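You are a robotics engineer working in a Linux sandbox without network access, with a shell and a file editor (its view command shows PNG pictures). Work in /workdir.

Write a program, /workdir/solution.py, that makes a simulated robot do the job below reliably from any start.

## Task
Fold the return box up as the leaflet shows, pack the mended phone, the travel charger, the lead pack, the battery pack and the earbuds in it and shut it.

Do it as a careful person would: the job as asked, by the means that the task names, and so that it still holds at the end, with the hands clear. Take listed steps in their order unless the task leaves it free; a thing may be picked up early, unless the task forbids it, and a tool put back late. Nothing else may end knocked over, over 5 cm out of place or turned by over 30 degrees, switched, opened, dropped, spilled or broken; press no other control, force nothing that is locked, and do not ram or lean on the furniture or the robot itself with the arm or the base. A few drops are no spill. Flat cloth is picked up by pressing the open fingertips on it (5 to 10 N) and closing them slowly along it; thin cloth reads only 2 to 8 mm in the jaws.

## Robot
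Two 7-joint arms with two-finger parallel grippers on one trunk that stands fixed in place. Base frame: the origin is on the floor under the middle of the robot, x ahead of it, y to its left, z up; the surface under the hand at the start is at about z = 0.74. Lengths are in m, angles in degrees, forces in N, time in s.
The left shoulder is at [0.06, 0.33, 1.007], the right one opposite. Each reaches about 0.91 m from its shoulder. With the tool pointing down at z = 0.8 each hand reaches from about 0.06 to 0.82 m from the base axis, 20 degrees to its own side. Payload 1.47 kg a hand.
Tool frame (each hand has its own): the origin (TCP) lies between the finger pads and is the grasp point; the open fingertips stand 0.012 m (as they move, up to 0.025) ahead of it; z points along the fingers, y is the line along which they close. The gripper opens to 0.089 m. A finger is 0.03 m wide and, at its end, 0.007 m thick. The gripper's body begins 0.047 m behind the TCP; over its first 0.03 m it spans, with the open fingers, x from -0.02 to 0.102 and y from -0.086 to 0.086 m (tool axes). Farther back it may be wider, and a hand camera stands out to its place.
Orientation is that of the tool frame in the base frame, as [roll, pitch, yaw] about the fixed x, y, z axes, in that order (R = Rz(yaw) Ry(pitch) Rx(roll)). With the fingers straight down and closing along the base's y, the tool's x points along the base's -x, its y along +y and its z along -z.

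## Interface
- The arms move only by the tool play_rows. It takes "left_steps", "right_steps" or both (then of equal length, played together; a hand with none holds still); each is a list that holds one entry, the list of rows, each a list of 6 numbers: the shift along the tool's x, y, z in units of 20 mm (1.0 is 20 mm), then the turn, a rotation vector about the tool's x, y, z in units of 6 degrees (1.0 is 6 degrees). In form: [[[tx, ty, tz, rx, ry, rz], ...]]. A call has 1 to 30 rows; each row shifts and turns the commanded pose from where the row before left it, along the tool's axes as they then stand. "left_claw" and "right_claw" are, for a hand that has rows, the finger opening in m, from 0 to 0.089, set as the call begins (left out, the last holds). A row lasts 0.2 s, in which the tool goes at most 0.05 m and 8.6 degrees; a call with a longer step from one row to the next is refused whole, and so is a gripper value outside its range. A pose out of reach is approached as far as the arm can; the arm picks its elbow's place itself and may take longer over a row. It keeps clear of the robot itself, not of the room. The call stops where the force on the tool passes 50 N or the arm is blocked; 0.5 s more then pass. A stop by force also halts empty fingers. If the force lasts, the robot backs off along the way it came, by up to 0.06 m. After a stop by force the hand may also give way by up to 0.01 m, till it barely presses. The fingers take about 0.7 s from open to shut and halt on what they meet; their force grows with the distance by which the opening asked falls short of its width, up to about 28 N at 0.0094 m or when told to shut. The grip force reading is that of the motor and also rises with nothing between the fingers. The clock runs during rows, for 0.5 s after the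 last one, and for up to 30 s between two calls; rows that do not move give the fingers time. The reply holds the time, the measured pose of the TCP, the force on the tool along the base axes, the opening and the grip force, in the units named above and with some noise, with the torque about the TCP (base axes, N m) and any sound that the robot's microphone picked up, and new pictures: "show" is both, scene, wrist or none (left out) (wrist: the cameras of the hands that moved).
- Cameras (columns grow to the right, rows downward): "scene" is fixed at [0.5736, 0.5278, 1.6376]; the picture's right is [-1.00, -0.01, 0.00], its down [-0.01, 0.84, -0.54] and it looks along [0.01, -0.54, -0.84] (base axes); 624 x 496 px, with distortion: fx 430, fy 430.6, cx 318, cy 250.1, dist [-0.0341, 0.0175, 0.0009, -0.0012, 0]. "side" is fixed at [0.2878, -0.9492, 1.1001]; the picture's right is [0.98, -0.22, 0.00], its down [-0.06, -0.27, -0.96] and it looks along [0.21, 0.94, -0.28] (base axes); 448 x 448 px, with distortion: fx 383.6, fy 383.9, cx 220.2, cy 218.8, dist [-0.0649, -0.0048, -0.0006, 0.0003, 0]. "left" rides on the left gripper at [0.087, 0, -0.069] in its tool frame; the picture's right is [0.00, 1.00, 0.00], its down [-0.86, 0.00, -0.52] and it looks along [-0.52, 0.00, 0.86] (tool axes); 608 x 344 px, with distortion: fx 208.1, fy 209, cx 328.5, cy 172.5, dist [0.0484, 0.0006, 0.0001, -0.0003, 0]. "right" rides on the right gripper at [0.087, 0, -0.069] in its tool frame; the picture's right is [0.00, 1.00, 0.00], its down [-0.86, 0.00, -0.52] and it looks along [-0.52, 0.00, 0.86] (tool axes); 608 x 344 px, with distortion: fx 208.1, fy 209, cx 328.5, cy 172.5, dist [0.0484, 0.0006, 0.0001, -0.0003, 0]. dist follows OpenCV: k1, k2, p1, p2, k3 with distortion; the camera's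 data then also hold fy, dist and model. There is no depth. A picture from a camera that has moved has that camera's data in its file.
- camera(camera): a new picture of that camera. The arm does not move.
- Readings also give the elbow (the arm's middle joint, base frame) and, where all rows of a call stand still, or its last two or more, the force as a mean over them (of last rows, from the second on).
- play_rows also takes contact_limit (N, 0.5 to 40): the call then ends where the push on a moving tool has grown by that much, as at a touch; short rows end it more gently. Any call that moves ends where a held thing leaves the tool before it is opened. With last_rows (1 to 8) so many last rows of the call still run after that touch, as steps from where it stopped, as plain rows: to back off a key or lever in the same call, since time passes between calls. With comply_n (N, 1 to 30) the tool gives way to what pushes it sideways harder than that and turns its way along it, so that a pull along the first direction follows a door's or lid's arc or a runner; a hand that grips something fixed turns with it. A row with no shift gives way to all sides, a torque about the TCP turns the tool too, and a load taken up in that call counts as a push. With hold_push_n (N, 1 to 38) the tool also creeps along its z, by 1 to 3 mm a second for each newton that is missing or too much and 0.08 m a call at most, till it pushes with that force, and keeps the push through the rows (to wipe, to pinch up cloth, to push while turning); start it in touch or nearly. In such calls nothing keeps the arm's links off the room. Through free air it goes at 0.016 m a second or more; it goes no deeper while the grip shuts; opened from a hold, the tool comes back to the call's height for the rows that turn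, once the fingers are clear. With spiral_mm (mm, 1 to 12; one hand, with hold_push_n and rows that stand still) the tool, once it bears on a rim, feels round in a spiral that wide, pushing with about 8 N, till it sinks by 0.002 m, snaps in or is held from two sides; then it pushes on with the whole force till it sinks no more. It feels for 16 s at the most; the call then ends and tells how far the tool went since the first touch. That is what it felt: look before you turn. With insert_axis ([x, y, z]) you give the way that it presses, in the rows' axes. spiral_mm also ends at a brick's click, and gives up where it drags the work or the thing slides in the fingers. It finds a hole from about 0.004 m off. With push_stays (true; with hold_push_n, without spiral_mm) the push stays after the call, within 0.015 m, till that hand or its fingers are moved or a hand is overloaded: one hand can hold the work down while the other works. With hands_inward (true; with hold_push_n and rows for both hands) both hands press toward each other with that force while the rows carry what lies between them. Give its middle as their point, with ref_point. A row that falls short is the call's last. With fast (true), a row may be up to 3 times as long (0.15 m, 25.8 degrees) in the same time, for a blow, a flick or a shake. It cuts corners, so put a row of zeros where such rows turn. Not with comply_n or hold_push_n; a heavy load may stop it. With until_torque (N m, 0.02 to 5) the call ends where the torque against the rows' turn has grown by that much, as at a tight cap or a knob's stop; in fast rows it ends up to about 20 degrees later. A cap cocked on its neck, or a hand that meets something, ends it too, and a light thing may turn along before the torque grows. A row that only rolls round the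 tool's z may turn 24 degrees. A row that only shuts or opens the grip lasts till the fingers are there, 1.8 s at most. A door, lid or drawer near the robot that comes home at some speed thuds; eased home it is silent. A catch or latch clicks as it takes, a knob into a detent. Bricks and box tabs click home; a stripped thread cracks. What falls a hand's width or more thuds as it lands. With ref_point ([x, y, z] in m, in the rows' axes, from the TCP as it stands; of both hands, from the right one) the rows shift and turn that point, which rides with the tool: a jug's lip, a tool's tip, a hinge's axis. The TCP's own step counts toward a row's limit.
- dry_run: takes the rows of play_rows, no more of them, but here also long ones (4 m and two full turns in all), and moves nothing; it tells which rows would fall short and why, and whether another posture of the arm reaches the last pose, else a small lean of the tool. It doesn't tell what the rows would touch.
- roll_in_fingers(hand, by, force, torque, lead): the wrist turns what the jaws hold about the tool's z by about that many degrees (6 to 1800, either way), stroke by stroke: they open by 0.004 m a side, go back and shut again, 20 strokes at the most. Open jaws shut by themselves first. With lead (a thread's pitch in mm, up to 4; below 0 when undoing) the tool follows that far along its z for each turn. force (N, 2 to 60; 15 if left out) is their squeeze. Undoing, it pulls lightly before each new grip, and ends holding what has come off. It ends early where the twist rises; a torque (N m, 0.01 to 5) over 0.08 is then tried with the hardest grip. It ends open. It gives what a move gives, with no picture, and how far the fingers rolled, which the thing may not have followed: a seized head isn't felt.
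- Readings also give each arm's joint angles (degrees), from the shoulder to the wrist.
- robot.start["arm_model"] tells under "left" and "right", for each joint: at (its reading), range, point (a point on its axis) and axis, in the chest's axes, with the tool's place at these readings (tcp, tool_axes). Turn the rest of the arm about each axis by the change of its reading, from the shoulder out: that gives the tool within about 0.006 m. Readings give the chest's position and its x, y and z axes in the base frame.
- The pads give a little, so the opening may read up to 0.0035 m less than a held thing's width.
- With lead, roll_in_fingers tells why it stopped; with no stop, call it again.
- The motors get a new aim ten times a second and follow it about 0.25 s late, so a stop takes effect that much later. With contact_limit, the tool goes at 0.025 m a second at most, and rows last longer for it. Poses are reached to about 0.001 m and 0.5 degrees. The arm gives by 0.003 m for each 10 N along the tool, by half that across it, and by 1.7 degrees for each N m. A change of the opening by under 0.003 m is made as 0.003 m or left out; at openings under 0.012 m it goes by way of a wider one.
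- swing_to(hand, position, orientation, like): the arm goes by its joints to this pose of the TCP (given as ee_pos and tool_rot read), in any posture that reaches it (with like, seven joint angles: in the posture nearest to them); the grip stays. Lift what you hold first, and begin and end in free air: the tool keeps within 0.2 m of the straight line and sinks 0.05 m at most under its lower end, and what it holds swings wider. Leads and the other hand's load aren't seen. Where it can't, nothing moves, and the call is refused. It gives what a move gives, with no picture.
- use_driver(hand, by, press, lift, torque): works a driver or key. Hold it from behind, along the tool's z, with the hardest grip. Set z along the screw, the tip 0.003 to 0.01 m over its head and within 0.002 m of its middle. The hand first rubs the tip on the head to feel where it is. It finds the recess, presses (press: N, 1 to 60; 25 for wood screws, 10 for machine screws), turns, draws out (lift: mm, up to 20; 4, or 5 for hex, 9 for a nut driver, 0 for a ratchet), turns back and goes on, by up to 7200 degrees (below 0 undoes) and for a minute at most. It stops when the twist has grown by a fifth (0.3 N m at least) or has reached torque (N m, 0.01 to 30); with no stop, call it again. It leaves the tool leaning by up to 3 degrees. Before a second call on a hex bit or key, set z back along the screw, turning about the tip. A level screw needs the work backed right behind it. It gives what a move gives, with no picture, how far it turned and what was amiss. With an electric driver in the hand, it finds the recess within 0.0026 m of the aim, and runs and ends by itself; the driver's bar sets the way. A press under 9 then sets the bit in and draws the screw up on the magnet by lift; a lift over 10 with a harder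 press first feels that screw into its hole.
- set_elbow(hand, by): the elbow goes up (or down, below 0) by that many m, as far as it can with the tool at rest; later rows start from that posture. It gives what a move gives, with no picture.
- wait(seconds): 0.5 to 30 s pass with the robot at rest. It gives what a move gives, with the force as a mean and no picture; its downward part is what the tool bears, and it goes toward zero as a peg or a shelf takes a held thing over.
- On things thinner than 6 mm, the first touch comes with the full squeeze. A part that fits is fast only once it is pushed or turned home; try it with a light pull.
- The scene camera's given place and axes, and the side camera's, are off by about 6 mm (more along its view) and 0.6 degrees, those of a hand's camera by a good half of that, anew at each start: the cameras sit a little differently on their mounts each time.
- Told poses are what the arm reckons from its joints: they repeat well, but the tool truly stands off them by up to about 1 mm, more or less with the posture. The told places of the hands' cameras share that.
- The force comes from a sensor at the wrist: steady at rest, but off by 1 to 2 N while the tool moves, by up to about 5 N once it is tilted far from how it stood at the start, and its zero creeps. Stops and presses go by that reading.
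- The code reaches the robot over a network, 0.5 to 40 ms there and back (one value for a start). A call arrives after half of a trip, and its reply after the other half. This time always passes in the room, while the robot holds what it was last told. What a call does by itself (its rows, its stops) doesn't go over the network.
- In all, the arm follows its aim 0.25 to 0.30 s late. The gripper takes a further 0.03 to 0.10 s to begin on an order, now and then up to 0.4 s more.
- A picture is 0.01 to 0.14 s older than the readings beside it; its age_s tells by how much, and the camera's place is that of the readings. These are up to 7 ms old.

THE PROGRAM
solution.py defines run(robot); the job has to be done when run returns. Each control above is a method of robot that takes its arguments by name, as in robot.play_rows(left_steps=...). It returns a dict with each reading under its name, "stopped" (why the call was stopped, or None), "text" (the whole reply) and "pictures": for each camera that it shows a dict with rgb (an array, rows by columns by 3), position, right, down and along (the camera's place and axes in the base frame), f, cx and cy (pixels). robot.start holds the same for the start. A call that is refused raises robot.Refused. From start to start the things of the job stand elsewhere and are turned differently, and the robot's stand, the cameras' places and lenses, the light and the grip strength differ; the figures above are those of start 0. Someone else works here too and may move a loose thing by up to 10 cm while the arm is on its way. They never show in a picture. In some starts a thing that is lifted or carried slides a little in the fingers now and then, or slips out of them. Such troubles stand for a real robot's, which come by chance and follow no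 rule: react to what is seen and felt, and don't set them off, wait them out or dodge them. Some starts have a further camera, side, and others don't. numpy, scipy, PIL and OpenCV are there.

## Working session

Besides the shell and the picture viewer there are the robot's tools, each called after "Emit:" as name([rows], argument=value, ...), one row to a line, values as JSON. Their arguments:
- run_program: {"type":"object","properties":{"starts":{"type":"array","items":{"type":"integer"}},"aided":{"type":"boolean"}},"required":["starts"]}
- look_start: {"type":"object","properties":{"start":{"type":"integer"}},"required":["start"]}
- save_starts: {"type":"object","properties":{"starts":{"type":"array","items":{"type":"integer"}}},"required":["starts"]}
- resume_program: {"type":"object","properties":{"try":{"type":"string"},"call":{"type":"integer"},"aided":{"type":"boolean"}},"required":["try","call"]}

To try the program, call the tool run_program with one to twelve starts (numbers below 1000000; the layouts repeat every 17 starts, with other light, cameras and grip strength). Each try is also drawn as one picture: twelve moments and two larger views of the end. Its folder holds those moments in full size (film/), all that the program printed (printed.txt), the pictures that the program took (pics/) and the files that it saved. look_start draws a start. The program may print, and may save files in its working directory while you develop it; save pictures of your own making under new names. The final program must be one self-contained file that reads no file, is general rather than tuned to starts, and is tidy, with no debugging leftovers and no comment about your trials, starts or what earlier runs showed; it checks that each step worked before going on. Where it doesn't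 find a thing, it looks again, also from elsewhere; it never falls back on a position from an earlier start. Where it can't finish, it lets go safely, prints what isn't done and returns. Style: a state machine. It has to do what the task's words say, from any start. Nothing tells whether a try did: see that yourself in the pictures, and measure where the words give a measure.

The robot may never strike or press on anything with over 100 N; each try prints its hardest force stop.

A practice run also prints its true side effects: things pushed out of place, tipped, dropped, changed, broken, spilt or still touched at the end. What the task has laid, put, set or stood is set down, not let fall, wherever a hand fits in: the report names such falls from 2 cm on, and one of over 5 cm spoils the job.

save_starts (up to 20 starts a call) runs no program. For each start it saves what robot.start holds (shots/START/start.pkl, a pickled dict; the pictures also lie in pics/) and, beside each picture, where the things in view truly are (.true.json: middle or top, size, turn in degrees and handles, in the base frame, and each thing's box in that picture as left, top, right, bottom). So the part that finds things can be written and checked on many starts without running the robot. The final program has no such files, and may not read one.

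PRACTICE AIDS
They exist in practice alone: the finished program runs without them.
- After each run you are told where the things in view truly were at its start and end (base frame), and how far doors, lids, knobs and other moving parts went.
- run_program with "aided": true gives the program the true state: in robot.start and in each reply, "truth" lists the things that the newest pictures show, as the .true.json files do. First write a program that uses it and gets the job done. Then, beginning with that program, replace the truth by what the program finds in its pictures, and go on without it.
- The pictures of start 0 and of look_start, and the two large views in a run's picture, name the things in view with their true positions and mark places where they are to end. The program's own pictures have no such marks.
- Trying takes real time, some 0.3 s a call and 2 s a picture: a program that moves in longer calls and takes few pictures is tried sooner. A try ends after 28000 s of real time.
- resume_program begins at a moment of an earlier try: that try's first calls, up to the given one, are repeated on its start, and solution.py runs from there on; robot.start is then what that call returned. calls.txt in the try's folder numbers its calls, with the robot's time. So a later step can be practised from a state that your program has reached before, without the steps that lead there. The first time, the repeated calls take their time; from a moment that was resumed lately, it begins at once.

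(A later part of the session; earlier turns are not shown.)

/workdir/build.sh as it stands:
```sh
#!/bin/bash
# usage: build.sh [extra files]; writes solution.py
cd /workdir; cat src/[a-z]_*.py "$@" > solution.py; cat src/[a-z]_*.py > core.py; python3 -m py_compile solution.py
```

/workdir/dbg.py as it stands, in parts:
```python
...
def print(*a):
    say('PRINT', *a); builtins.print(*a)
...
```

Emit:
run_program(starts=[216,217,218,219,220])

```text
start 216: the program ran to its end; ended at 702 s after 385 calls; force stops 1, the hardest at 50 N; side effects: none; picture: runs/080_start216/film.png
truly, at the start (base frame, m): return box middle [0.5, -0.079, 0.741], turned -66.0 degrees; mended phone middle [0.346, 0.232, 0.748], turned -146.0 degrees; return box inside top [0.501, -0.078, 0.743], turned -66.0 degrees; travel charger middle [0.477, 0.174, 0.751], turned -47.0 degrees; lead pack middle [0.396, -0.298, 0.75], turned -71.0 degrees; battery pack middle [0.503, -0.305, 0.748], turned -90.0 degrees; earbuds middle [0.517, -0.407, 0.751], turned 116.0 degrees; return box left side middle [0.444, 0.044, 0.741], turned to 0.0 degrees (shut 90.0, open 0.0); return box left front ear middle [0.365, 0.008, 0.741], turned to -0.0 degrees (shut 90.0, open 0.0); return box left back ear middle [0.522, 0.079, 0.741], turned to 0.0 degrees (shut 90.0, open 0.0); return box right front ear middle [0.476, -0.238, 0.741], turned to -0.0 degrees (shut 90.0, open 0.0); return box inner wall middle [0.374, -0.136, 0.741], turned to -0.0 degrees (shut 90.0, open 0.0); return box wall top middle [0.398, -0.125, 0.741], turned to -0.0 degrees (shut 90.0, open 0.0); return box front wall middle [0.422, -0.114, 0.741], turned to -0.0 degrees (shut 90.0, open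 0.0); return box right side middle [0.556, -0.202, 0.741], turned to 0.0 degrees (shut 90.0, open 0.0); return box left lid wing middle [0.602, 0.103, 0.741], turned to 0.0 degrees (shut 90.0, open 0.0)
truly, at the end (base frame, m): return box middle [0.4, 0.02, 0.741], turned -89.0 degrees; mended phone middle [0.433, 0.021, 0.751], turned -180.0 degrees; return box inside top [0.401, 0.02, 0.743], turned -89.0 degrees; travel charger middle [0.381, 0.053, 0.754], turned 0.0 degrees; lead pack middle [0.406, -0.06, 0.753], turned -179.0 degrees; battery pack middle [0.403, 0.099, 0.751], turned -180.0 degrees; earbuds middle [0.379, -0.004, 0.754], turned -179.0 degrees; power bank lid middle [0.44, 0.375, 0.751], turned -90.0 degrees; power bank sleeve middle [0.53, 0.375, 0.781], turned -90.0 degrees; shallow cell frame middle [0.353, 0.375, 0.746], turned -90.0 degrees; return box left lid wing middle [0.403, 0.127, 0.771], turned to 90.4 degrees (shut 90.0, open 0.0); return box left side middle [0.399, 0.132, 0.765], turned to 89.2 degrees (shut 90.0, open 0.0); return box left back ear middle [0.457, 0.106, 0.765], turned to 89.4 degrees (shut 90.0, open 0.0); return box left front ear middle [0.34, 0.102, 0.765], turned to 89.6 degrees (shut 90.0, open 0.0); return box right lid wing middle [0.405, -0.086, 0.771], turned to 93.5 degrees (shut 90.0, open 0.0); return box right side middle [0.401, -0.092, 0.765], turned to 89.2 degrees (shut 90.0, open 0.0)
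truly, parts that move: return box left side turns from 90 (shut) to 0 (open) degrees: 0 at the start, 0 to 153.9 on the way, 89.2 at the end; return box left front ear turns from 90 (shut) to 0 (open) degrees: -0 at the start, -56.4 to 149.5 on the way, 89.6 at the end; return box left back ear turns from 90 (shut) to 0 (open) degrees: 0 at the start, -56.4 to 142.4 on the way, 89.4 at the end; return box right front ear turns from 90 (shut) to 0 (open) degrees: -0 at the start, -51.2 to 152.8 on the way, 89.6 at the end; return box inner wall turns from 90 (shut) to 0 (open) degrees: -0 at the start, -1.5 to 109.1 on the way, 88.7 at the end; return box wall top turns from 90 (shut) to 0 (open) degrees: -0 at the start, -1 to 98.5 on the way, 90.5 at the end; return box front wall turns from 90 (shut) to 0 (open) degrees: -0 at the start, -0.1 to 90.7 on the way, 89.4 at the end; return box right side turns from 90 (shut) to 0 (open) degrees: 0 at the start, 0 to 152.4 on the way, 89.2 at the end
SIDE (left side): the arm was held up: stopped in row 3 (left hand): the force on the tool passed its limit at 50 N (the readings are from after the stop); the commanded pose is now the measured one
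SHUT (shutting the lid): the flap has caught on the front wall

start 217: the program ran to its end; ended at 598 s after 315 calls; force stops 0; side effects: none; picture: runs/080_start217/film.png
truly, at the start (base frame, m): return box middle [0.431, 0.002, 0.741], turned -101.0 degrees; mended phone middle [0.443, 0.259, 0.748], turned 40.0 degrees; return box inside top [0.432, 0.002, 0.743], turned -101.0 degrees; travel charger middle [0.646, 0.231, 0.751], turned 168.0 degrees; lead pack middle [0.543, -0.28, 0.75], turned -176.0 degrees; battery pack middle [0.404, -0.321, 0.748], turned -42.0 degrees; earbuds middle [0.478, -0.21, 0.751], turned -35.0 degrees; return box right back ear middle [0.489, -0.146, 0.741], turned to 0.0 degrees (shut 90.0, open 0.0); return box right side middle [0.406, -0.131, 0.741], turned to 0.0 degrees (shut 90.0, open 0.0); return box right lid wing middle [0.573, -0.151, 0.741], turned to 0.0 degrees (shut 90.0, open 0.0); return box leaflet middle [0.707, -0.404, 0.873], turned -94.0 degrees; return box left side middle [0.456, 0.135, 0.741], turned to 0.0 degrees (shut 90.0, open 0.0); return box left front ear middle [0.37, 0.151, 0.741], turned to -0.0 degrees (shut 90.0, open 0.0); return box right front ear middle [0.32, -0.114, 0.741], turned to -0.0 degrees (shut 90.0, open 0.0); return box left back ear middle [0.539, 0.119, 0.741], turned to 0.0 degrees (shut 90.0, open 0.0); return box front wall middle [0.347, 0.018, 0.741], turned to -0.0 degrees (shut 90.0, open 0.0)
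truly, at the end (base frame, m): return box middle [0.402, 0.019, 0.741], turned -87.0 degrees; mended phone middle [0.434, 0.02, 0.751], turned 3.0 degrees; return box inside top [0.403, 0.019, 0.743], turned -87.0 degrees; travel charger middle [0.379, 0.051, 0.754], turned -177.0 degrees; lead pack middle [0.41, -0.061, 0.753], turned -177.0 degrees; battery pack middle [0.399, 0.097, 0.751], turned -177.0 degrees; earbuds middle [0.382, -0.005, 0.754], turned 3.0 degrees; shallow cell frame middle [0.403, 0.425, 0.746], turned -90.0 degrees; return box left lid wing middle [0.4, 0.126, 0.771], turned to 90.6 degrees (shut 90.0, open 0.0); return box left side middle [0.395, 0.131, 0.765], turned to 89.2 degrees (shut 90.0, open 0.0); power bank lid middle [0.49, 0.425, 0.751], turned -90.0 degrees; return box left back ear middle [0.455, 0.108, 0.765], turned to 89.4 degrees (shut 90.0, open 0.0); power bank sleeve middle [0.58, 0.425, 0.781], turned -90.0 degrees; return box right lid wing middle [0.412, -0.087, 0.771], turned to 92.4 degrees (shut 90.0, open 0.0); return box right side middle [0.408, -0.092, 0.765], turned to 89.2 degrees (shut 90.0, open 0.0); return box left front ear middle [0.339, 0.098, 0.765], turned to 89.6 degrees (shut 90.0, open 0.0)
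truly, parts that move: return box right back ear turns from 90 (shut) to 0 (open) degrees: 0 at the start, -50.4 to 143.5 on the way, 89.4 at the end; return box right side turns from 90 (shut) to 0 (open) degrees: 0 at the start, 0 to 152.2 on the way, 89.2 at the end; return box right lid wing turns from 90 (shut) to 0 (open) degrees: 0 at the start, 0 to 155.4 on the way, 92.4 at the end; return box left side turns from 90 (shut) to 0 (open) degrees: 0 at the start, 0 to 152 on the way, 89.2 at the end; return box left front ear turns from 90 (shut) to 0 (open) degrees: -0 at the start, -49.9 to 149.1 on the way, 89.6 at the end; return box right front ear turns from 90 (shut) to 0 (open) degrees: -0 at the start, -50.5 to 153.3 on the way, 89.6 at the end; return box left back ear turns from 90 (shut) to 0 (open) degrees: 0 at the start, -49.9 to 143.7 on the way, 89.4 at the end; return box front wall turns from 90 (shut) to 0 (open) degrees: -0 at the start, -0.1 to 91 on the way, 89.4 at the end

start 218: the program ran to its end; ended at 583 s after 312 calls; force stops 0; side effects: none; picture: runs/080_start218/film.png
truly, at the start (base frame, m): return box middle [0.473, -0.032, 0.741], turned -57.0 degrees; mended phone middle [0.35, 0.234, 0.748], turned 178.0 degrees; return box inside top [0.475, -0.031, 0.743], turned -57.0 degrees; travel charger middle [0.424, 0.195, 0.751], turned 39.0 degrees; lead pack middle [0.348, -0.247, 0.75], turned -68.0 degrees; battery pack middle [0.441, -0.399, 0.748], turned 143.0 degrees; earbuds middle [0.474, -0.264, 0.751], turned 84.0 degrees; return box left back ear middle [0.471, 0.128, 0.741], turned to 0.0 degrees (shut 90.0, open 0.0); return box left side middle [0.399, 0.082, 0.741], turned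 to 0.0 degrees (shut 90.0, open 0.0); return box left lid wing middle [0.546, 0.164, 0.741], turned to 0.0 degrees (shut 90.0, open 0.0); return box back wall middle [0.545, 0.015, 0.741], turned to -0.0 degrees (shut 90.0, open 0.0); return box right front ear middle [0.474, -0.193, 0.741], turned to -0.0 degrees (shut 90.0, open 0.0); return box left front ear middle [0.326, 0.034, 0.741], turned to -0.0 degrees (shut 90.0, open 0.0); return box lid middle [0.612, 0.058, 0.741], turned to -0.0 degrees (shut 90.0, open 0.0); return box inner wall middle [0.357, -0.107, 0.741], turned to -0.0 degrees (shut 90.0, open 0.0); return box front wall middle [0.402, -0.078, 0.741], turned to -0.0 degrees (shut 90.0, open 0.0)
truly, at the end (base frame, m): return box middle [0.395, 0.02, 0.741], turned -90.0 degrees; mended phone middle [0.426, 0.019, 0.751], turned 180.0 degrees; return box inside top [0.397, 0.02, 0.743], turned -90.0 degrees; travel charger middle [0.376, 0.055, 0.754], turned -1.0 degrees; lead pack middle [0.398, -0.058, 0.753], turned 179.0 degrees; battery pack middle [0.398, 0.1, 0.751], turned 0.0 degrees; earbuds middle [0.374, -0.001, 0.754], turned 0.0 degrees; power bank lid middle [0.44, 0.425, 0.751], turned -90.0 degrees; power bank sleeve middle [0.53, 0.425, 0.781], turned -90.0 degrees; shallow cell frame middle [0.353, 0.425, 0.746], turned -90.0 degrees; return box left lid wing middle [0.401, 0.127, 0.771], turned to 90.0 degrees (shut 90.0, open 0.0); return box left side middle [0.396, 0.132, 0.765], turned to 89.2 degrees (shut 90.0, open 0.0); return box left back ear middle [0.455, 0.105, 0.765], turned to 89.4 degrees (shut 90.0, open 0.0); return box left front ear middle [0.338, 0.103, 0.765], turned to 89.6 degrees (shut 90.0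, open 0.0); return box right lid wing middle [0.399, -0.086, 0.771], turned to 94.9 degrees (shut 90.0, open 0.0); return box right side middle [0.394, -0.092, 0.765], turned to 89.2 degrees (shut 90.0, open 0.0)
truly, parts that move: return box left back ear turns from 90 (shut) to 0 (open) degrees: 0 at the start, -46.2 to 143.9 on the way, 89.4 at the end; return box left side turns from 90 (shut) to 0 (open) degrees: 0 at the start, 0 to 151 on the way, 89.2 at the end; return box left lid wing turns from 90 (shut) to 0 (open) degrees: 0 at the start, 0 to 159 on the way, 90 at the end; return box back wall turns from 90 (shut) to 0 (open) degrees: -0 at the start, -0.2 to 90.5 on the way, 87.5 at the end; return box right front ear turns from 90 (shut) to 0 (open) degrees: -0 at the start, -57 to 150.6 on the way, 89.6 at the end; return box left front ear turns from 90 (shut) to 0 (open) degrees: -0 at the start, -46.3 to 152.9 on the way, 89.6 at the end; return box lid turns from 90 (shut) to 0 (open) degrees: -0 at the start, -1.7 to 92.6 on the way, 92.6 at the end; return box inner wall turns from 90 (shut) to 0 (open) degrees: -0 at the start, -0.8 to 109.1 on the way, 89.6 at the end

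start 219: the program ran to its end; ended at 631 s after 339 calls; force stops 0; side effects: none; picture: runs/080_start219/film.png
truly, at the start (base frame, m): return box middle [0.513, 0.022, 0.741], turned -104.0 degrees; mended phone middle [0.46, 0.274, 0.748], turned 76.0 degrees; return box inside top [0.515, 0.021, 0.743], turned -104.0 degrees; travel charger middle [0.59, 0.218, 0.751], turned 82.0 degrees; lead pack middle [0.48, -0.278, 0.75], turned -96.0 degrees; battery pack middle [0.609, -0.32, 0.748], turned -118.0 degrees; earbuds middle [0.558, -0.21, 0.751], turned 178.0 degrees; return box left front ear middle [0.462, 0.174, 0.741], turned to -0.0 degrees (shut 90.0, open 0.0); return box left side middle [0.547, 0.153, 0.741], turned to 0.0 degrees (shut 90.0, open 0.0); return box left back ear middle [0.629, 0.131, 0.741], turned to 0.0 degrees (shut 90.0, open 0.0); return box front wall middle [0.431, 0.043, 0.741], turned to -0.0 degrees (shut 90.0, open 0.0); return box right side middle [0.48, -0.109, 0.741], turned to 0.0 degrees (shut 90.0, open 0.0); return box right front ear middle [0.395, -0.087, 0.741], turned to -0.0 degrees (shut 90.0, open 0.0); return box wall top middle [0.405, 0.05, 0.741], turned to -0.0 degrees (shut 90.0, open 0.0); return box inner wall middle [0.379, 0.056, 0.741], turned to -0.0 degrees (shut 90.0, open 0.0); return box right back ear middle [0.562, -0.13, 0.741], turned to 0.0 degrees (shut 90.0, open 0.0)
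truly, at the end (base frame, m): return box middle [0.445, 0.039, 0.741], turned -74.0 degrees; mended phone middle [0.476, 0.051, 0.751], turned 16.0 degrees; return box inside top [0.447, 0.04, 0.743], turned -74.0 degrees; travel charger middle [0.416, 0.068, 0.754], turned 16.0 degrees; lead pack middle [0.471, -0.035, 0.753], turned -164.0 degrees; battery pack middle [0.427, 0.117, 0.751], turned -164.0 degrees; earbuds middle [0.431, 0.014, 0.754], turned -164.0 degrees; return box left lid wing middle [0.42, 0.144, 0.771], turned to 90.2 degrees (shut 90.0, open 0.0); return box left side middle [0.415, 0.147, 0.765], turned to 89.2 degrees (shut 90.0, open 0.0); shallow cell frame middle [0.453, 0.425, 0.746], turned -90.0 degrees; return box left back ear middle [0.478, 0.137, 0.765], turned to 89.4 degrees (shut 90.0, open 0.0); return box left front ear middle [0.366, 0.103, 0.765], turned to 89.6 degrees (shut 90.0, open 0.0); power bank lid middle [0.54, 0.425, 0.751], turned -90.0 degrees; return box right side middle [0.476, -0.068, 0.765], turned to 89.2 degrees (shut 90.0, open 0.0); return box right front ear middle [0.411, -0.056, 0.765], turned to 89.6 degrees (shut 90.0, open 0.0); return box lid middle [0.452, 0.041, 0.788], turned to 92.8 degrees (shut 90.0, open 0.0)
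truly, parts that move: return box left front ear turns from 90 (shut) to 0 (open) degrees: -0 at the start, -42.3 to 149.2 on the way, 89.6 at the end; return box left side turns from 90 (shut) to 0 (open) degrees: 0 at the start, 0 to 150.1 on the way, 89.2 at the end; return box left back ear turns from 90 (shut) to 0 (open) degrees: 0 at the start, -42.3 to 142.7 on the way, 89.4 at the end; return box front wall turns from 90 (shut) to 0 (open) degrees: -0 at the start, -0.4 to 90.7 on the way, 89.4 at the end; return box right side turns from 90 (shut) to 0 (open) degrees: 0 at the start, 0 to 153.5 on the way, 89.2 at the end; return box right front ear turns from 90 (shut) to 0 (open) degrees: -0 at the start, -54.9 to 151.6 on the way, 89.6 at the end; return box wall top turns from 90 (shut) to 0 (open) degrees: -0 at the start, -0.8 to 98.5 on the way, 89.9 at the end; return box inner wall turns from 90 (shut) to 0 (open) degrees: -0 at the start, -0.4 to 109 on the way, 89.2 at the end

start 220: the program ran to its end; ended at 612 s after 326 calls; force stops 0; side effects: none; picture: runs/080_start220/film.png
truly, at the start (base frame, m): return box middle [0.528, -0.033, 0.741], turned -101.0 degrees; mended phone middle [0.442, 0.215, 0.748], turned -63.0 degrees; return box inside top [0.53, -0.034, 0.743], turned -101.0 degrees; travel charger middle [0.588, 0.227, 0.751], turned -91.0 degrees; lead pack middle [0.438, -0.404, 0.75], turned -4.0 degrees; battery pack middle [0.392, -0.317, 0.748], turned 5.0 degrees; earbuds middle [0.534, -0.307, 0.751], turned -161.0 degrees; return box right side middle [0.502, -0.166, 0.741], turned to 0.0 degrees (shut 90.0, open 0.0); return box left front ear middle [0.469, 0.116, 0.741], turned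 to -0.0 degrees (shut 90.0, open 0.0); return box right back ear middle [0.585, -0.182, 0.741], turned to 0.0 degrees (shut 90.0, open 0.0); return box right front ear middle [0.416, -0.149, 0.741], turned to -0.0 degrees (shut 90.0, open 0.0); return box left side middle [0.555, 0.099, 0.741], turned to 0.0 degrees (shut 90.0, open 0.0); return box right lid wing middle [0.669, -0.188, 0.741], turned to 0.0 degrees (shut 90.0, open 0.0); return box wall top middle [0.418, -0.012, 0.741], turned to -0.0 degrees (shut 90.0, open 0.0); return box inner wall middle [0.392, -0.006, 0.741], turned to -0.0 degrees (shut 90.0, open 0.0); return box front wall middle [0.445, -0.017, 0.741], turned to -0.0 degrees (shut 90.0, open 0.0)
truly, at the end (base frame, m): return box middle [0.425, 0.001, 0.741], turned -74.0 degrees; mended phone middle [0.453, 0.012, 0.751], turned -164.0 degrees; return box inside top [0.427, 0.002, 0.743], turned -74.0 degrees; travel charger middle [0.396, 0.029, 0.754], turned 16.0 degrees; lead pack middle [0.45, -0.074, 0.753], turned 16.0 degrees; battery pack middle [0.405, 0.078, 0.751], turned 15.0 degrees; earbuds middle [0.413, -0.025, 0.754], turned -164.0 degrees; shallow cell frame middle [0.403, 0.375, 0.746], turned -90.0 degrees; power bank lid middle [0.49, 0.375, 0.751], turned -90.0 degrees; power bank sleeve middle [0.58, 0.375, 0.781], turned -90.0 degrees; return box left lid wing middle [0.4, 0.105, 0.771], turned to 89.9 degrees (shut 90.0, open 0.0); return box left side middle [0.395, 0.109, 0.765], turned to 89.5 degrees (shut 90.0, open 0.0); return box right side middle [0.456, -0.106, 0.765], turned to 89.9 degrees (shut 90.0, open 0.0); return box right lid wing middle [0.458, -0.099, 0.771], turned to 95.8 degrees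 (shut 90.0, open 0.0); return box right front ear middle [0.391, -0.094, 0.765], turned to 89.6 degrees (shut 90.0, open 0.0); return box left back ear middle [0.458, 0.099, 0.765], turned to 89.4 degrees (shut 90.0, open 0.0)
truly, parts that move: return box right side turns from 90 (shut) to 0 (open) degrees: 0 at the start, 0 to 152.2 on the way, 89.9 at the end; return box left front ear turns from 90 (shut) to 0 (open) degrees: -0 at the start, -47.2 to 147 on the way, 89.6 at the end; return box right back ear turns from 90 (shut) to 0 (open) degrees: 0 at the start, -50.6 to 147.1 on the way, 89.4 at the end; return box right front ear turns from 90 (shut) to 0 (open) degrees: -0 at the start, -50.7 to 150.8 on the way, 89.6 at the end; return box left side turns from 90 (shut) to 0 (open) degrees: 0 at the start, 0 to 151.3 on the way, 89.5 at the end; return box right lid wing turns from 90 (shut) to 0 (open) degrees: 0 at the start, 0 to 161.1 on the way, 95.8 at the end; return box wall top turns from 90 (shut) to 0 (open) degrees: -0 at the start, -0 to 98.3 on the way, 90.6 at the end; return box inner wall turns from 90 (shut) to 0 (open) degrees: -0 at the start, -0 to 109 on the way, 88.8 at the end
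```

View /workdir/runs/080_start216/film.png

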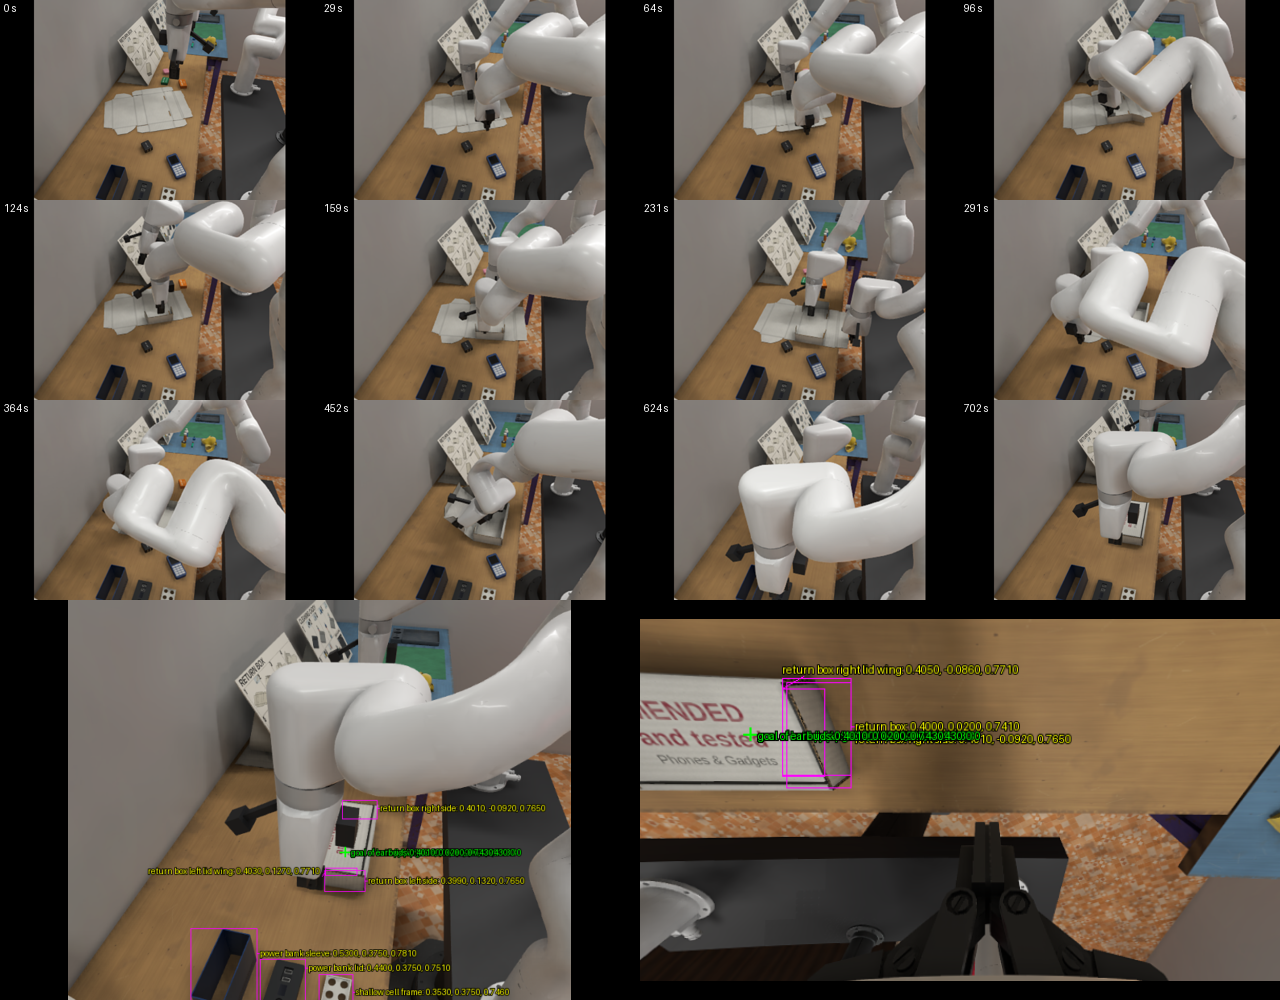

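```bash
cd /workdir && ls runs/080_start216/pics | tail -14 && python3 - <<'E'
from PIL import Image
import glob
ims=[]
for s in range(216,221):
    fs=sorted(glob.glob(f'runs/080_start{s}/pics/*.png'))
    fs=[f for f in fs if 'left' in f or 'right' in f][-2:]
    print(s,fs)
    for f in fs: ims.append(Image.open(f).convert('RGB').resize((608,344)))
out=Image.new('RGB',(1216,344*5))
for i,c in enumerate(ims):
    out.paste(c,((i%2)*608,(i//2)*344))
out.save('/tmp/ends.png')
E
```

```text
387_right.json
387_right.png
390_right.json
390_right.png
392_right.json
392_right.png
410_left.json
410_left.png
411_right.json
411_right.png
431_left.json
431_left.png
432_right.json
432_right.png
216 ['runs/080_start216/pics/431_left.png', 'runs/080_start216/pics/432_right.png']
217 ['runs/080_start217/pics/359_left.png', 'runs/080_start217/pics/360_right.png']
218 ['runs/080_start218/pics/353_left.png', 'runs/080_start218/pics/354_right.png']
219 ['runs/080_start219/pics/383_left.png', 'runs/080_start219/pics/384_right.png']
220 ['runs/080_start220/pics/369_left.png', 'runs/080_start220/pics/370_right.png']
```

View /tmp/ends.png

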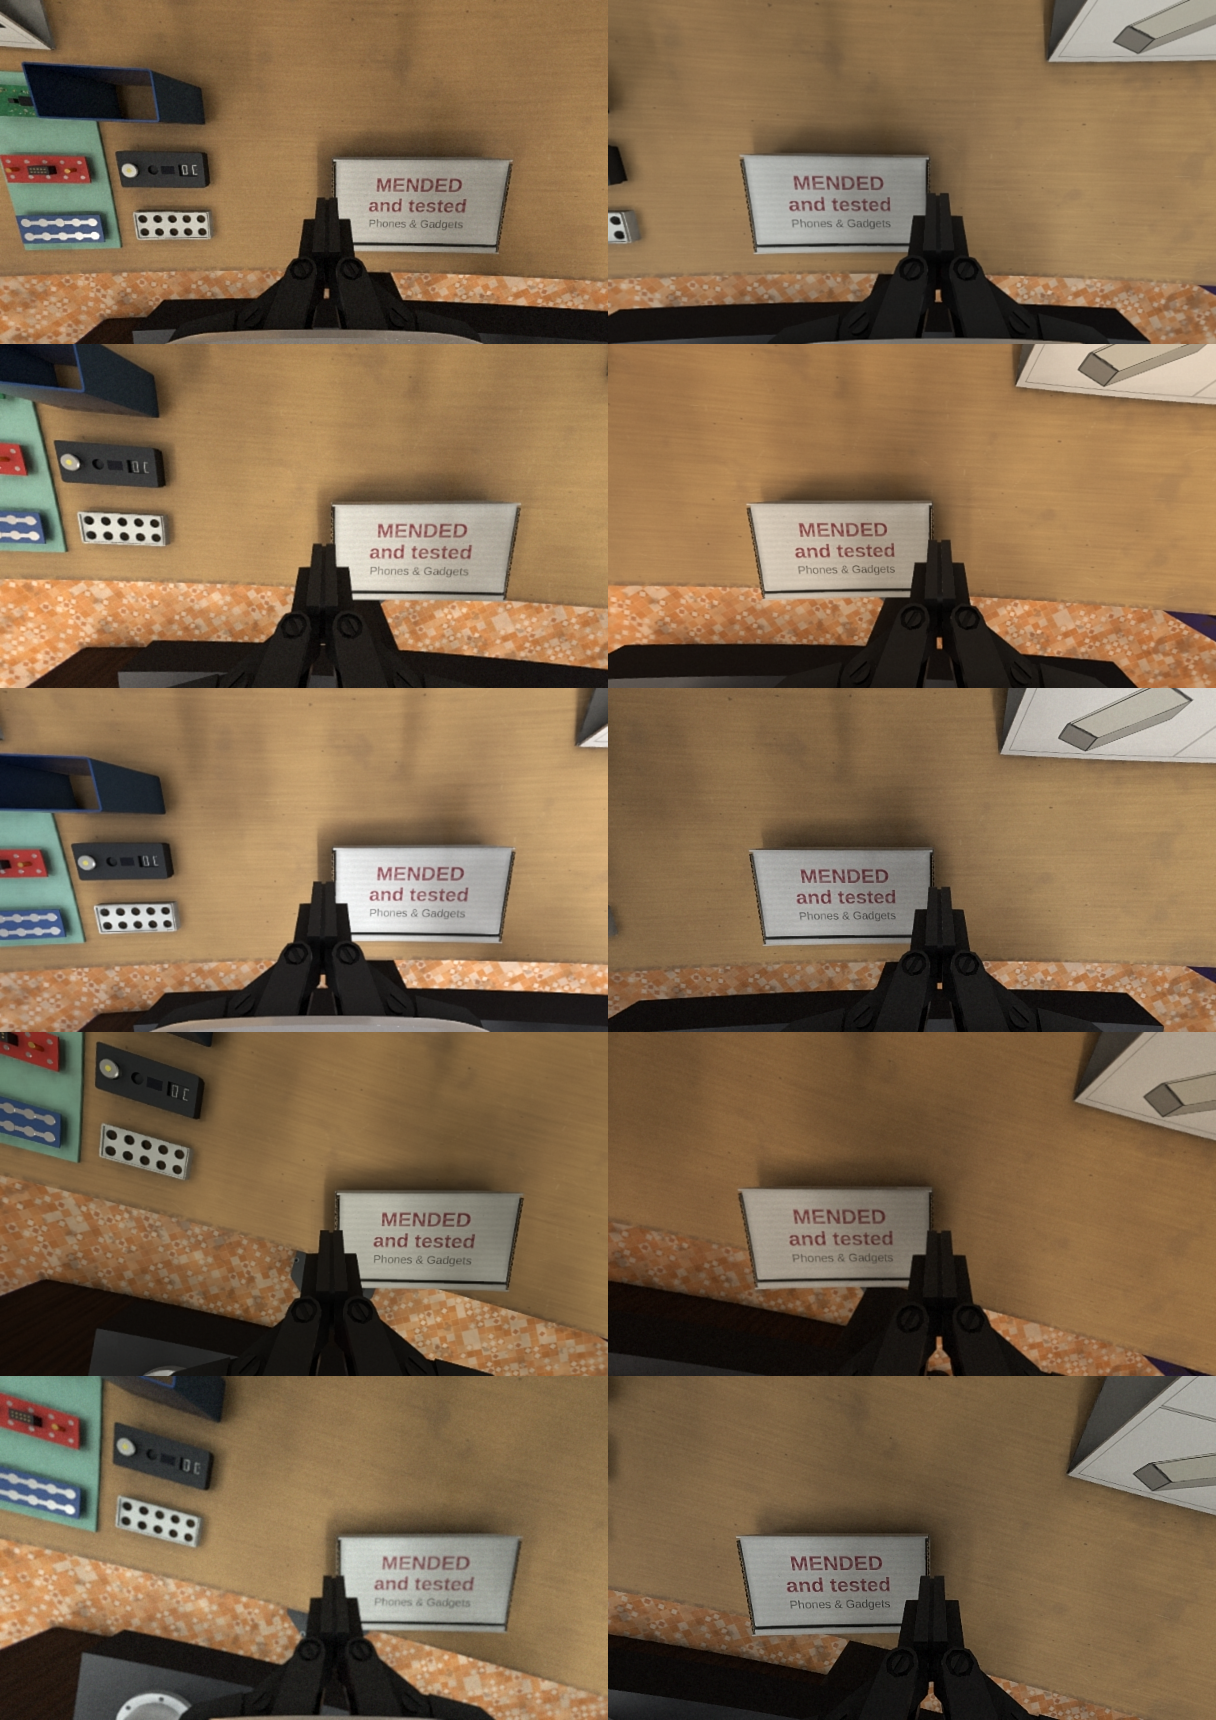

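```bash
cd /workdir && cat runs/078_start204/printed.txt; grep -n "def \|^class " solution.py | sed -n '1,220p' | awk '{printf "%s | ", $0} END {print ""}' | sed 's/  */ /g' | cut -c1-9000; cat res.py | head -40; ls src
```

```text
SIDE (left side): the arm was held up: stopped in row 3 (left hand): the force on the tool passed its limit at 50 N (the readings are from after the stop); the commanded pose is now the measured one
24:class Trouble(Exception): | 30:def cos(degrees): | 34:def sin(degrees): | 38:def unit(vectors): | 43:def rotation(vector): | 47:def frame(position=(0, 0, 0), axes=np.eye(3)): | 53:def planar(x, y, yaw): | 57:def yaw_of(pose): | 61:def place_of(pose): | 65:def shifted(pose, by): | 69:def hinged(point, axis, angle): | 75:def carry(pose, points): | 81:def corners(*spans): | 85:def lattice(spans, pitch): | 90:def gap(points, pose, low, high): | 97:def excess(value, limit): | 114:def tip_depth(opening): | 119:def attitude(heading, lean_u=0.0, lean_v=0.0): | 124:def bearing(poses, hand): | 130:def twist(poses, hand): | 136:def angles_of(pose, hand): | 145:def fingertip(point, axes, opening=0.0, edge=(0.0, 0.0)): | 150:def raised(pose, height): | 155:def drawn_back(pose): | 160:def finger_blocks(opening): | 171:def hand_outline(opening, pitch): | 184:def stretch(poses, hand): | 192:def strain(poses, hand, spare=0.0): | 206:def panel(parent, outward, outline): | 212:def strip(parent, near, far): | 218:def blank_panels(): | 229: def mirrored(*points): | 248:def panel_frames(folds): | 258:def within(outline, points): | 266:def box_points(folds, pitch=25): | 276:def box_blocks(box, folds): | 295:def hull_of(kind): | 309:def thing_block(name, pose): | 314:def heights_of(name, pose): | 320:def tilt_of(pose): | 324:def berth_of(name): | 328:def mismatch(pose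, other): | 336:class Slipped(Trouble): | 340:class Arms: | 345: def __init__(self, robot): | 351: def pose(self, hand): | 355: def force(self, hand): | 358: def opening(self, hand): | 361: def note(self, reply): | 366: def wait(self, seconds): | 369: def picture(self, hand): | 372: def paths(self, ways, step): | 396: def row(start, end): | 401: def move(self, ways, jaws=None, pause=0, step=ROW_SHIFT, free=False, holding=False, **options): | 435: def go(self, hand, *poses, jaws=None, **options): | 439: def squeeze(self, hand): | 444: def swing(self, hand, pose): | 452: def is_cramped(self, hand): | 456: def above(self, hand, height): | 459: def press(self, hand, force, drift=(0, 0, 0)): | 472:def tint_of(rgb): | 478:def wood_colour(rgb): | 490:def sample(image, pixels): | 495:def fill(mask, points, value=1): | 501:def disc(radius): | 505:class View: | 511: def __init__(self, picture, tool, opening, mount): | 531: def camera(self): | 534: def project(self, points): | 544: def on_level(self, pixel, height): | 551: def sees(self, points): | 554: def from_above(self, image): | 565:def cells_of(points): | 572:def panel_outlines(box, folds): | 577:def find_box(views, folds): | 599:def outline_samples(name): | 619:def first_hit(frames, eye, targets): | 632:def visible_outline(view, box, folds, names): | 659:def snap(image, pixel, normal, reach): | 674:def fit_box(views, box, folds, reaches, names=PANELS, mounts=()): | 686: def adopt(values): | 691: def misfit(change): | 702:def agreement(views, box, folds, names=PANELS): | 709:def refit_box(views, box, folds, names=PANELS): | 716:def cover(views, box, folds): | 728:def scan_places(views, box, folds, pitches): | 737:def scan_folds(views, box, folds, expected): | 739: def merit(angles): | 753:def measure_box(views, box, folds, expected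): | 772:def contrast(view, name): | 780:def stain(view, name): | 792:def silhouette(view, name, pose): | 807:def fit_thing(view, name, place): | 822: def misfit(change): | 830:def best_match(view, name, spot): | 848:def coloured_spots(view, name): | 860:def sightings(view, name, may_lie_at, hints): | 878:def find_thing(views, name, may_lie_at, known): | 890: def merit(entry): | 898:def edge_marks(kind): | 908:def likeness(view, name, others): | 923:def outline_scores(view, image, name, poses, blur): | 934: def step_over(reach): | 945:def settled(middle, size): | 954:def guesses_at(spots): | 964:def find_stray(views, name, spots, others): | 989:class Bench: | 997: def __init__(self, views): | 1011: def map_furnishings(self, box, things): | 1019: def room(self, points): | 1027: def is_free(self, spots): | 1030: def cropped(self, view): | 1039:class Crease: | 1042: def __init__(self, point, outward, span, heading): | 1046: def at(self, out, height, opening=0.0): | 1050: def arc(self, angle, radius): | 1053: def under(self, angle): | 1058: def beside(self, height): | 1098:def behind_ear(hand, ear, angle): | 1114:def astride(u, height, opening=0.0, lean=0.0): | 1119:def lid_pusher(u, height, lean=0): | 1123:def on_lid(angle, radius): | 1129:def tucker(u, height, lean=0): | 1133:def lifted_wing(angle, rise=0.0): | 1148:def fold_poses(name): | 1153:def side_step(hand): | 1183:def hindrance(boxes, step, bench, spare=0.0): | 1197:def sweep_of(box, place, folds): | 1204:def work_zone(box, place, folds, step): | 1215:def in_the_way(zone, things): | 1219:def choose_place(box, folds, steps, bench, things, must_move): | 1250:def flat_grips(name): | 1260:def stray_grips(name, pose, whim): | 1282:def awkwardness(hand, tool, opening, bench, blocks): | 1293:def plan_transfer(grips, pose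, goals, bench, blocks): | 1307:def parking_goals(name, pose, box, zone, bench, others): | 1322:def laid_over(name, pose): | 1328:def level_way(start, stations, turn, turning_leg): | 1340:def plan_way(name, transfer, source, box, folds, bench): | 1369:class Job: | 1376: def __init__(self, robot): | 1385: def step(self): | 1388: def run(self): | 1416: def recover(self): | 1426: def finish(self): | 1437: def follow(self, hand, *poses, **options): | 1440: def together(self, ways, jaws=None, **options): | 1443: def felt(self, hand): | 1446: def lift(self, height): | 1451: def view(self, hand, picture=None): | 1455: def views_from(self, poses): | 1459: def may_lie_at(self, spot): | 1463: def notice(self, views): | 1469: def search(self, names): | 1476: def track(self, ignoring=()): | 1484: def wide_views(self): | 1487: def survey(self): | 1508: def overview(self): | 1516: def locate(self, views): | 1532: def step_is_done(self): | 1539: def is_folded(self, name): | 1542: def is_in_berth(self, name, pose): | 1546: def loose_things(self): | 1549: def look(self): | 1558: def views_around(self, spot): | 1568: def inspect(self): | 1590: def choose(self): | 1611: def is_upright(self, name): | 1616: def hold(self, fold): | 1623: def bench_level(self, hand, crease, zero): | 1633: def engage(self, hand, crease, preload, level=None): | 1657: def bend(self, name): | 1682: def fold_panel(self): | 1687: def fold_side(self): | 1704: def fold_front_wall(self): | 1719: def raise_front_wall(self): | 1723: def arc(angle, shortening, shift): | 1741: def bend_inner_wall(self): | 1748: def straddle_front_wall(self): | 1754: def roll_inner_wall(self): | 1756: def pinch(*stages): | 1770: def click_tabs(self): | 1783: def raise_lid(self): | 1800: def slide(self): | 1817: def others(self, name): | 1820: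 def blocks_beside(self, name): | 1823: def plan(self, name, source, goals, grips=None): | 1827: def free_spots(self, name): | 1832: def parking_plan(self, name): | 1835: def packing_plan(self, name): | 1844: def park(self): | 1849: def pack(self): | 1857: def retrieve(self): | 1866: def hover(self, transfer, source, height): | 1873: def approach(self, name, plan_for): | 1895: def convey(self, name, transfer): | 1921: def bring(self, hand, way, end, start): | 1936: def set_down(self, hand, tool, width): | 1953: def shut(self): | 1984: def free_flap(self): | 1992: def check_push(self, hand, limit): | 1997:def run(robot): | 
"""usage: res.py RUNDIR CALL [extra.py]: builds a solution.py that goes on from the LOOK that ended at that call"""
import sys, pickle, zlib, base64, subprocess
d,call=sys.argv[1],int(sys.argv[2])
st,blob=pickle.load(open(d+'/jobs.pkl','rb'))[call]
open('/tmp/resume.py','w').write(f'''
import zlib, base64
BASE = {call}
def survey(self):
    d = pickle.loads(zlib.decompress(base64.b64decode({base64.b64encode(zlib.compress(blob))!r})))
    b = Bench.__new__(Bench); b.__dict__ = d.pop('bench'); names = d.pop('steps')
    self.__dict__.update(d); self.bench = b; self.steps = [t for t in STEPS if t.name in names]
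    if self.unchecked: self.tries[self.step.name] -= 1
    self.unchecked = False
    return State.LOOK
Job.survey = survey
''')
subprocess.run(['./build.sh','dbg.py','/tmp/resume.py']+sys.argv[3:])
a_geometry.py
b_arms.py
c_vision.py
d_things.py
e_bench.py
f_steps.py
g_plans.py
h_job.py
```

```bash
cd /workdir && sed -n 1,45p runs/080_start216/calls.txt | tr '\n' ';'; echo; sed -n 1,45p runs/078_start204/calls.txt | tr '\n' ';'
```

```text
1 3.6 s swing_to;2 7.1 s swing_to;3 8.3 s play_rows;4 8.3 s camera;5 8.3 s camera;6 10.3 s play_rows;7 10.3 s camera;8 10.3 s camera;9 12.2 s play_rows;10 12.2 s camera;11 12.2 s camera;12 13.8 s play_rows;13 13.8 s camera;14 13.8 s camera;15 17.0 s play_rows;16 17.0 s camera;17 17.1 s camera;18 20.3 s play_rows;19 23.4 s play_rows;20 23.5 s camera;21 23.5 s camera;22 28.9 s play_rows;23 31.1 s play_rows;24 31.1 s camera;25 31.1 s camera;26 32.9 s play_rows;27 34.0 s play_rows;28 35.2 s play_rows;29 36.3 s play_rows;30 38.1 s play_rows;31 39.2 s play_rows;32 40.4 s play_rows;33 42.1 s play_rows;34 43.6 s play_rows;35 44.6 s play_rows;36 46.6 s play_rows;37 48.5 s play_rows;38 49.2 s play_rows;39 52.6 s play_rows;40 52.6 s camera;41 52.6 s camera;42 58.9 s play_rows;43 61.1 s play_rows;44 61.1 s camera;45 61.1 s camera;
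1 3.7 s swing_to;2 7.1 s swing_to;3 8.2 s play_rows;4 8.3 s camera;5 8.3 s camera;6 10.2 s play_rows;7 10.2 s camera;8 10.2 s camera;9 12.3 s play_rows;10 12.3 s camera;11 12.3 s camera;12 13.9 s play_rows;13 13.9 s camera;14 13.9 s camera;15 17.1 s play_rows;16 17.1 s camera;17 17.1 s camera;18 20.1 s play_rows;19 23.2 s play_rows;20 23.2 s camera;21 23.2 s camera;22 28.4 s play_rows;23 30.5 s play_rows;24 30.5 s camera;25 30.6 s camera;26 32.3 s play_rows;27 33.5 s play_rows;28 34.6 s play_rows;29 36.3 s play_rows;30 37.4 s play_rows;31 39.2 s play_rows;32 40.7 s play_rows;33 41.6 s play_rows;34 43.6 s play_rows;35 45.5 s play_rows;36 46.2 s play_rows;37 49.5 s play_rows;38 49.5 s camera;39 49.6 s camera;40 55.4 s play_rows;41 57.5 s play_rows;42 57.5 s camera;43 57.5 s camera;44 59.4 s play_rows;45 60.6 s play_rows;
```

```bash
cd /workdir && sed -n 108,150p solution.py; sed -n 455,470p solution.py; sed -n 1036,1097p solution.py; sed -n 1611,1703p solution.py
```

```text
FINGER_THICKNESS = 7.0
EASY_REACH = 188.0, 615.0
EASY_TWIST = 152.0
SHOULDERS = {hand: np.array([60.0, 330.0 * sign, 1007 - BENCH_HEIGHT]) for hand, sign in SIGN.items()}


def tip_depth(opening):
    """How far the fingertips stand ahead of the TCP; they swing on 55 mm links."""
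    return np.sqrt(55.0 ** 2 - (opening / 2 - 9.0) ** 2) - 29.9


def attitude(heading, lean_u=0.0, lean_v=0.0):
    """Fingers down, camera toward `heading`, wrist leaning toward +u and +v."""
    return rotation((-lean_v, lean_u, 0)) @ rotation((0, 0, heading)) @ np.diag([1.0, -1.0, -1.0])


def bearing(poses, hand):
    """The direction from the shoulder to the tool."""
    way = poses[..., :3, 3] - SHOULDERS[hand]
    return np.degrees(np.arctan2(way[..., 1], way[..., 0]))


def twist(poses, hand):
    """How far the wrist is turned from the middle of its range."""
    heading = np.degrees(np.arctan2(poses[..., 1, 0], poses[..., 0, 0]))
    return (heading - bearing(poses, hand) + 180) % 360 - 180


def angles_of(pose, hand):
    """The inverse of `attitude`, with the heading in the range that this wrist can turn through."""
    up = -pose[:3, 2]
    lean_u, lean_v = unit(up[:2]) * np.degrees(np.arctan2(length(up[:2]), up[2]))
    heading = yaw_of(rotation((-lean_v, lean_u, 0)).T @ pose[:3, :3])
    lowest = bearing(pose, hand) - 180
    return np.array([(heading - lowest) % 360 + lowest, lean_u, lean_v])


def fingertip(point, axes, opening=0.0, edge=(0.0, 0.0)):
    """The tool pose that puts the fingertips' middle, or the given edge of them, at a point."""
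    return frame(np.subtract(point, axes @ (*edge, tip_depth(opening))), axes)


def raised(pose, height):

    def above(self, hand, height):
        return raised(self.aim[hand], height)

    def press(self, hand, force, drift=(0, 0, 0)):
        """Presses down and keeps the push on. The hand draws back as the arm's give would creep outward."""
        pose = self.aim[hand]
        back = unit((SHOULDERS[hand] - pose[:3, 3]) * (1, 1, 0)) * force * 0.175 + drift
        self.go(hand, *[shifted(pose, back * share) for share in (0, 0, 0, 0.33, 0.67, 1)], pause=2,
                hold_push_n=force, push_stays=True, insert_axis=[float(x) for x in -pose[2, :3]])


# ---------------------------------------------------------------- pictures

WOOD_TINT = (0.26, -0.42)


# ---------------------------------------------------------------- tool poses in the box frame

class Crease:
    """The tool poses that put a fingertip's edge against the panel beyond a crease."""

    def __init__(self, point, outward, span, heading):
        self.point, self.span = np.r_[point, 0.0], span
        self.outward, self.axes = np.array([cos(outward), sin(outward), 0]), attitude(heading)

    def at(self, out, height, opening=0.0):
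        edge = -(self.outward @ self.axes)[:2] * (FINGER_HALF_WIDTH, FINGER_THICKNESS + opening / 2)
        return fingertip(self.point + out * self.outward + height * UP, self.axes, opening, edge)

    def arc(self, angle, radius):
        return self.at(radius * cos(angle), radius * sin(angle) + np.interp(angle, (60, 180), (0, CARD)))

    def under(self, angle):
        """The pose in which the finger's back bears on the edge of the panel at that angle."""
        return self.at(self.span * cos(angle) - np.interp(angle, (45, 90), (5, 0)),
                       max(1.5, self.span * sin(angle) - np.interp(angle, (30, 82), (16, 10))))

    def beside(self, height):
        return self.at(self.span + 6, height)


# One hand works the crease while the other holds the blank down at `hold`, with a `drift` that
# readies it for the worker's push. Card springs back, so a panel is bent well past its place.
Fold = namedtuple('Fold', 'hand crease hold force drift preload peak')
FOLDS = {
    'front wall': Fold('left', Crease((-61.5, 62.5), 180, 101.5, 90),
                       fingertip((20, -50, 0), attitude(0, 0, -14)), 30, (-2, 0, 0), 8, None),
    'flap': Fold('left', Crease((221.4, 10), 0, 38.5, 90),
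                 fingertip((125, 0, 0), attitude(-90, -25)), 30, (2, 0, 0), 14, 113),
    **{f'{hand} {part}': Fold(hand, Crease((u, v * sign), 90 * sign, span, -90 * sign),
                              fingertip((hold_u, -hold_v * sign, 0), attitude(0, 0, -12 * sign)),
                              28, (0, 2 * sign, 0), 12, peak)
       for hand, sign in SIGN.items()
       for part, u, v, span, hold_u, hold_v, peak in (('side', -15, 111.5, 47.2, 20, 62, 157),
                                                      ('wing', 179, 107.8, 38, 175, 58, 160))},
}
FRONT_PANELS = ('front wall', 'wall top', 'inner wall', 'left tab', 'right tab')
TRAY_PANELS = [name for name in PANELS if name not in ('back wall', 'lid', 'flap', 'left wing', 'right wing')]
EARS = {'back': 1, 'front': -1}
EAR_PEAKS = {'back': 135, 'front': 152}
LID_HINGE = np.array([61.5, 0, 48.6])
LID_DEPTH = 112.7
FLAP_DEPTH = 39.0
TUCK_OPENING = 70.0
FLOOR_HOLD = fingertip((20, -20, 0), attitude(-90, -10, -15))
WALL_PRESS = fingertip((-57, -45, 57), attitude(0, 0, -10))
SIDE_GRIP = frame((0, 111.5, 42), attitude(0))
WING_GRIP = frame((168, 106, 31), attitude(0))
LOOKOUT = {hand: fingertip((50, 120 * sign, 190), attitude(0, -20)) for hand, sign in SIGN.items()}
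CLOSE_UPS = [{hand: fingertip((10, 115 * sign, height), attitude(heading * sign)) for hand, sign in SIGN.items()}
             for height, heading in ((90, 0), (110, 85))]
FAR_LOOKOUT = {hand: fingertip((510, 170 * sign, 210), attitude(0, -36)) for hand, sign in SIGN.items()}
ASIDE = {hand: fingertip((400, 430 * sign, 220), attitude(0)) for hand, sign in SIGN.items()}
ROUND_VIEWS = (-90, -90, -28), (10, -60, 0), (10, 60, 0), (-90, 90, -28)
REST = {hand: fingertip((400, 300 * sign, 220), attitude(0)) for hand, sign in SIGN.items()}


    def is_upright(self, name):
        return self.folds.get(name, 0) > 70

    # ------------------------------------------------------------ folding

    def hold(self, fold):
        """Holds the blank down with one hand and brings the other over the panel's edge."""
        holder, beside = OTHER[fold.hand], fold.crease.beside
        self.together({holder: [raised(fold.hold, height) for height in (90, 25, 11, 2.5)],
                       fold.hand: [beside(90), beside(30)]}, dict.fromkeys(HANDS, 0))
        self.arms.press(holder, fold.force, self.box[:3, :3] @ fold.drift)

    def bench_level(self, hand, crease, zero):
        """The aim's height at which the fingertip beside a panel just clears the bench's plane."""
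        lag = (self.arms.pose(hand) - self.arms.aim[hand])[2, 3]
        for level in np.array((-0.4, -1.3, -2.2)) - lag:
            self.follow(hand, crease.beside(level), pause=2)
            push = (self.felt(hand) - zero)[2]
            if push > 0.8:
                return level + push / 3.3 + 0.3
        return 0.3 - lag

    def engage(self, hand, crease, preload, level=None):
        """Pushes a fingertip straight against a flat panel's cut edge, so that friction will take the edge along.

        Returns the shift of the hand's aim that gives this push, and the force as it reads without any.
        """
        if self.follow(hand, crease.at(crease.span + (6 if level is None else 11), 3), contact_limit=6):
            raise Trouble('something lies beside the panel')
        self.follow(hand, pause=2)
        zero = self.felt(hand)
        if level is None:
            level = self.bench_level(hand, crease, zero)
            shift = level * UP - crease.outward * preload / 1.7
        else:
            shift = level * UP
        self.follow(hand, crease.at(crease.span + 3, level), shifted(crease.at(crease.span, 0), shift), step=4, pause=2)
        for _ in range(3):
            force = self.felt(hand) - zero
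            error = (force - crease.outward * preload) * (1, 1, 0)
            if length(error) < 2 and force[2] < 3:
                break
            shift += error / 2.2 + UP * excess(force[2], 1.5) / 4
            self.follow(hand, shifted(crease.at(crease.span, 0), shift), pause=2)
        return shift, zero

    def bend(self, name):
        """Breaks a panel's crease by its edge, gets under the edge and bends the panel over."""
        hand, crease, *_, preload, peak = FOLDS[name]
        span, grip = crease.span, crease.span - 9
        self.track()
        for attempt in range(3):
            if attempt or self.folds.get(name, 0) < 12:
                shift, zero = self.engage(hand, crease, preload + 2 * attempt)
                self.follow(hand, *(shifted(crease.arc(angle, span), shift * (1 + angle / 250))
                                    for angle in (3, 8, 15, 23, 32)), pause=1)
            self.follow(hand, crease.beside(16), crease.beside(5), crease.beside(2), pause=2)
            zero = self.felt(hand)
            self.follow(hand, *(crease.under(angle) for angle in (15, 22, 30, 38, 48, 58, 70, 82)), pause=2)
            if length(self.felt(hand) - zero) > 1.2:
                break
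            self.follow(hand, crease.at(10, span + 12), crease.beside(span + 12), crease.beside(30))
        else:
            raise Trouble(f'the {name} does not come up')
        angles = (*np.arange(95, peak - 8, 13), peak - 7, peak)
        self.follow(hand, *(crease.arc(angle, grip) for angle in angles), pause=1)
        if peak > 120:
            self.arms.wait(self.CREASE_DWELL)
        self.follow(hand, *(crease.arc(angle, grip) for angle in np.arange(peak - 18, 100, -18)),
                    crease.arc(85, span - 4), crease.arc(72, span + 3), raised(crease.arc(72, span + 20), 75), pause=1)

    def fold_panel(self):
        self.hold(FOLDS[self.step.name])
        self.bend(self.step.name)
        return State.LOOK

    def fold_side(self):
        """Stands a side up and bends both its ears inward."""
        name, hand = self.step.name, FOLDS[self.step.name].hand
        self.hold(FOLDS[name])
        if not self.is_folded(name):
            self.bend(name)
        for ear in EARS:
            if not self.is_folded(f'{hand} {ear} ear'):
                start = behind_ear(hand, ear, -50)
                self.arms.go(hand, self.arms.above(hand, 75))
                self.follow(hand, raised(start, 75), raised(start, 22), start,
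                            *(behind_ear(hand, ear, angle) for angle in np.linspace(-35, EAR_PEAKS[ear], 12)))
                self.arms.wait(4)
                self.follow(hand, *(behind_ear(hand, ear, angle) for angle in (125, 108, 90, 72)),
                            raised(behind_ear(hand, ear, 72), 75))
        return State.LOOK
```

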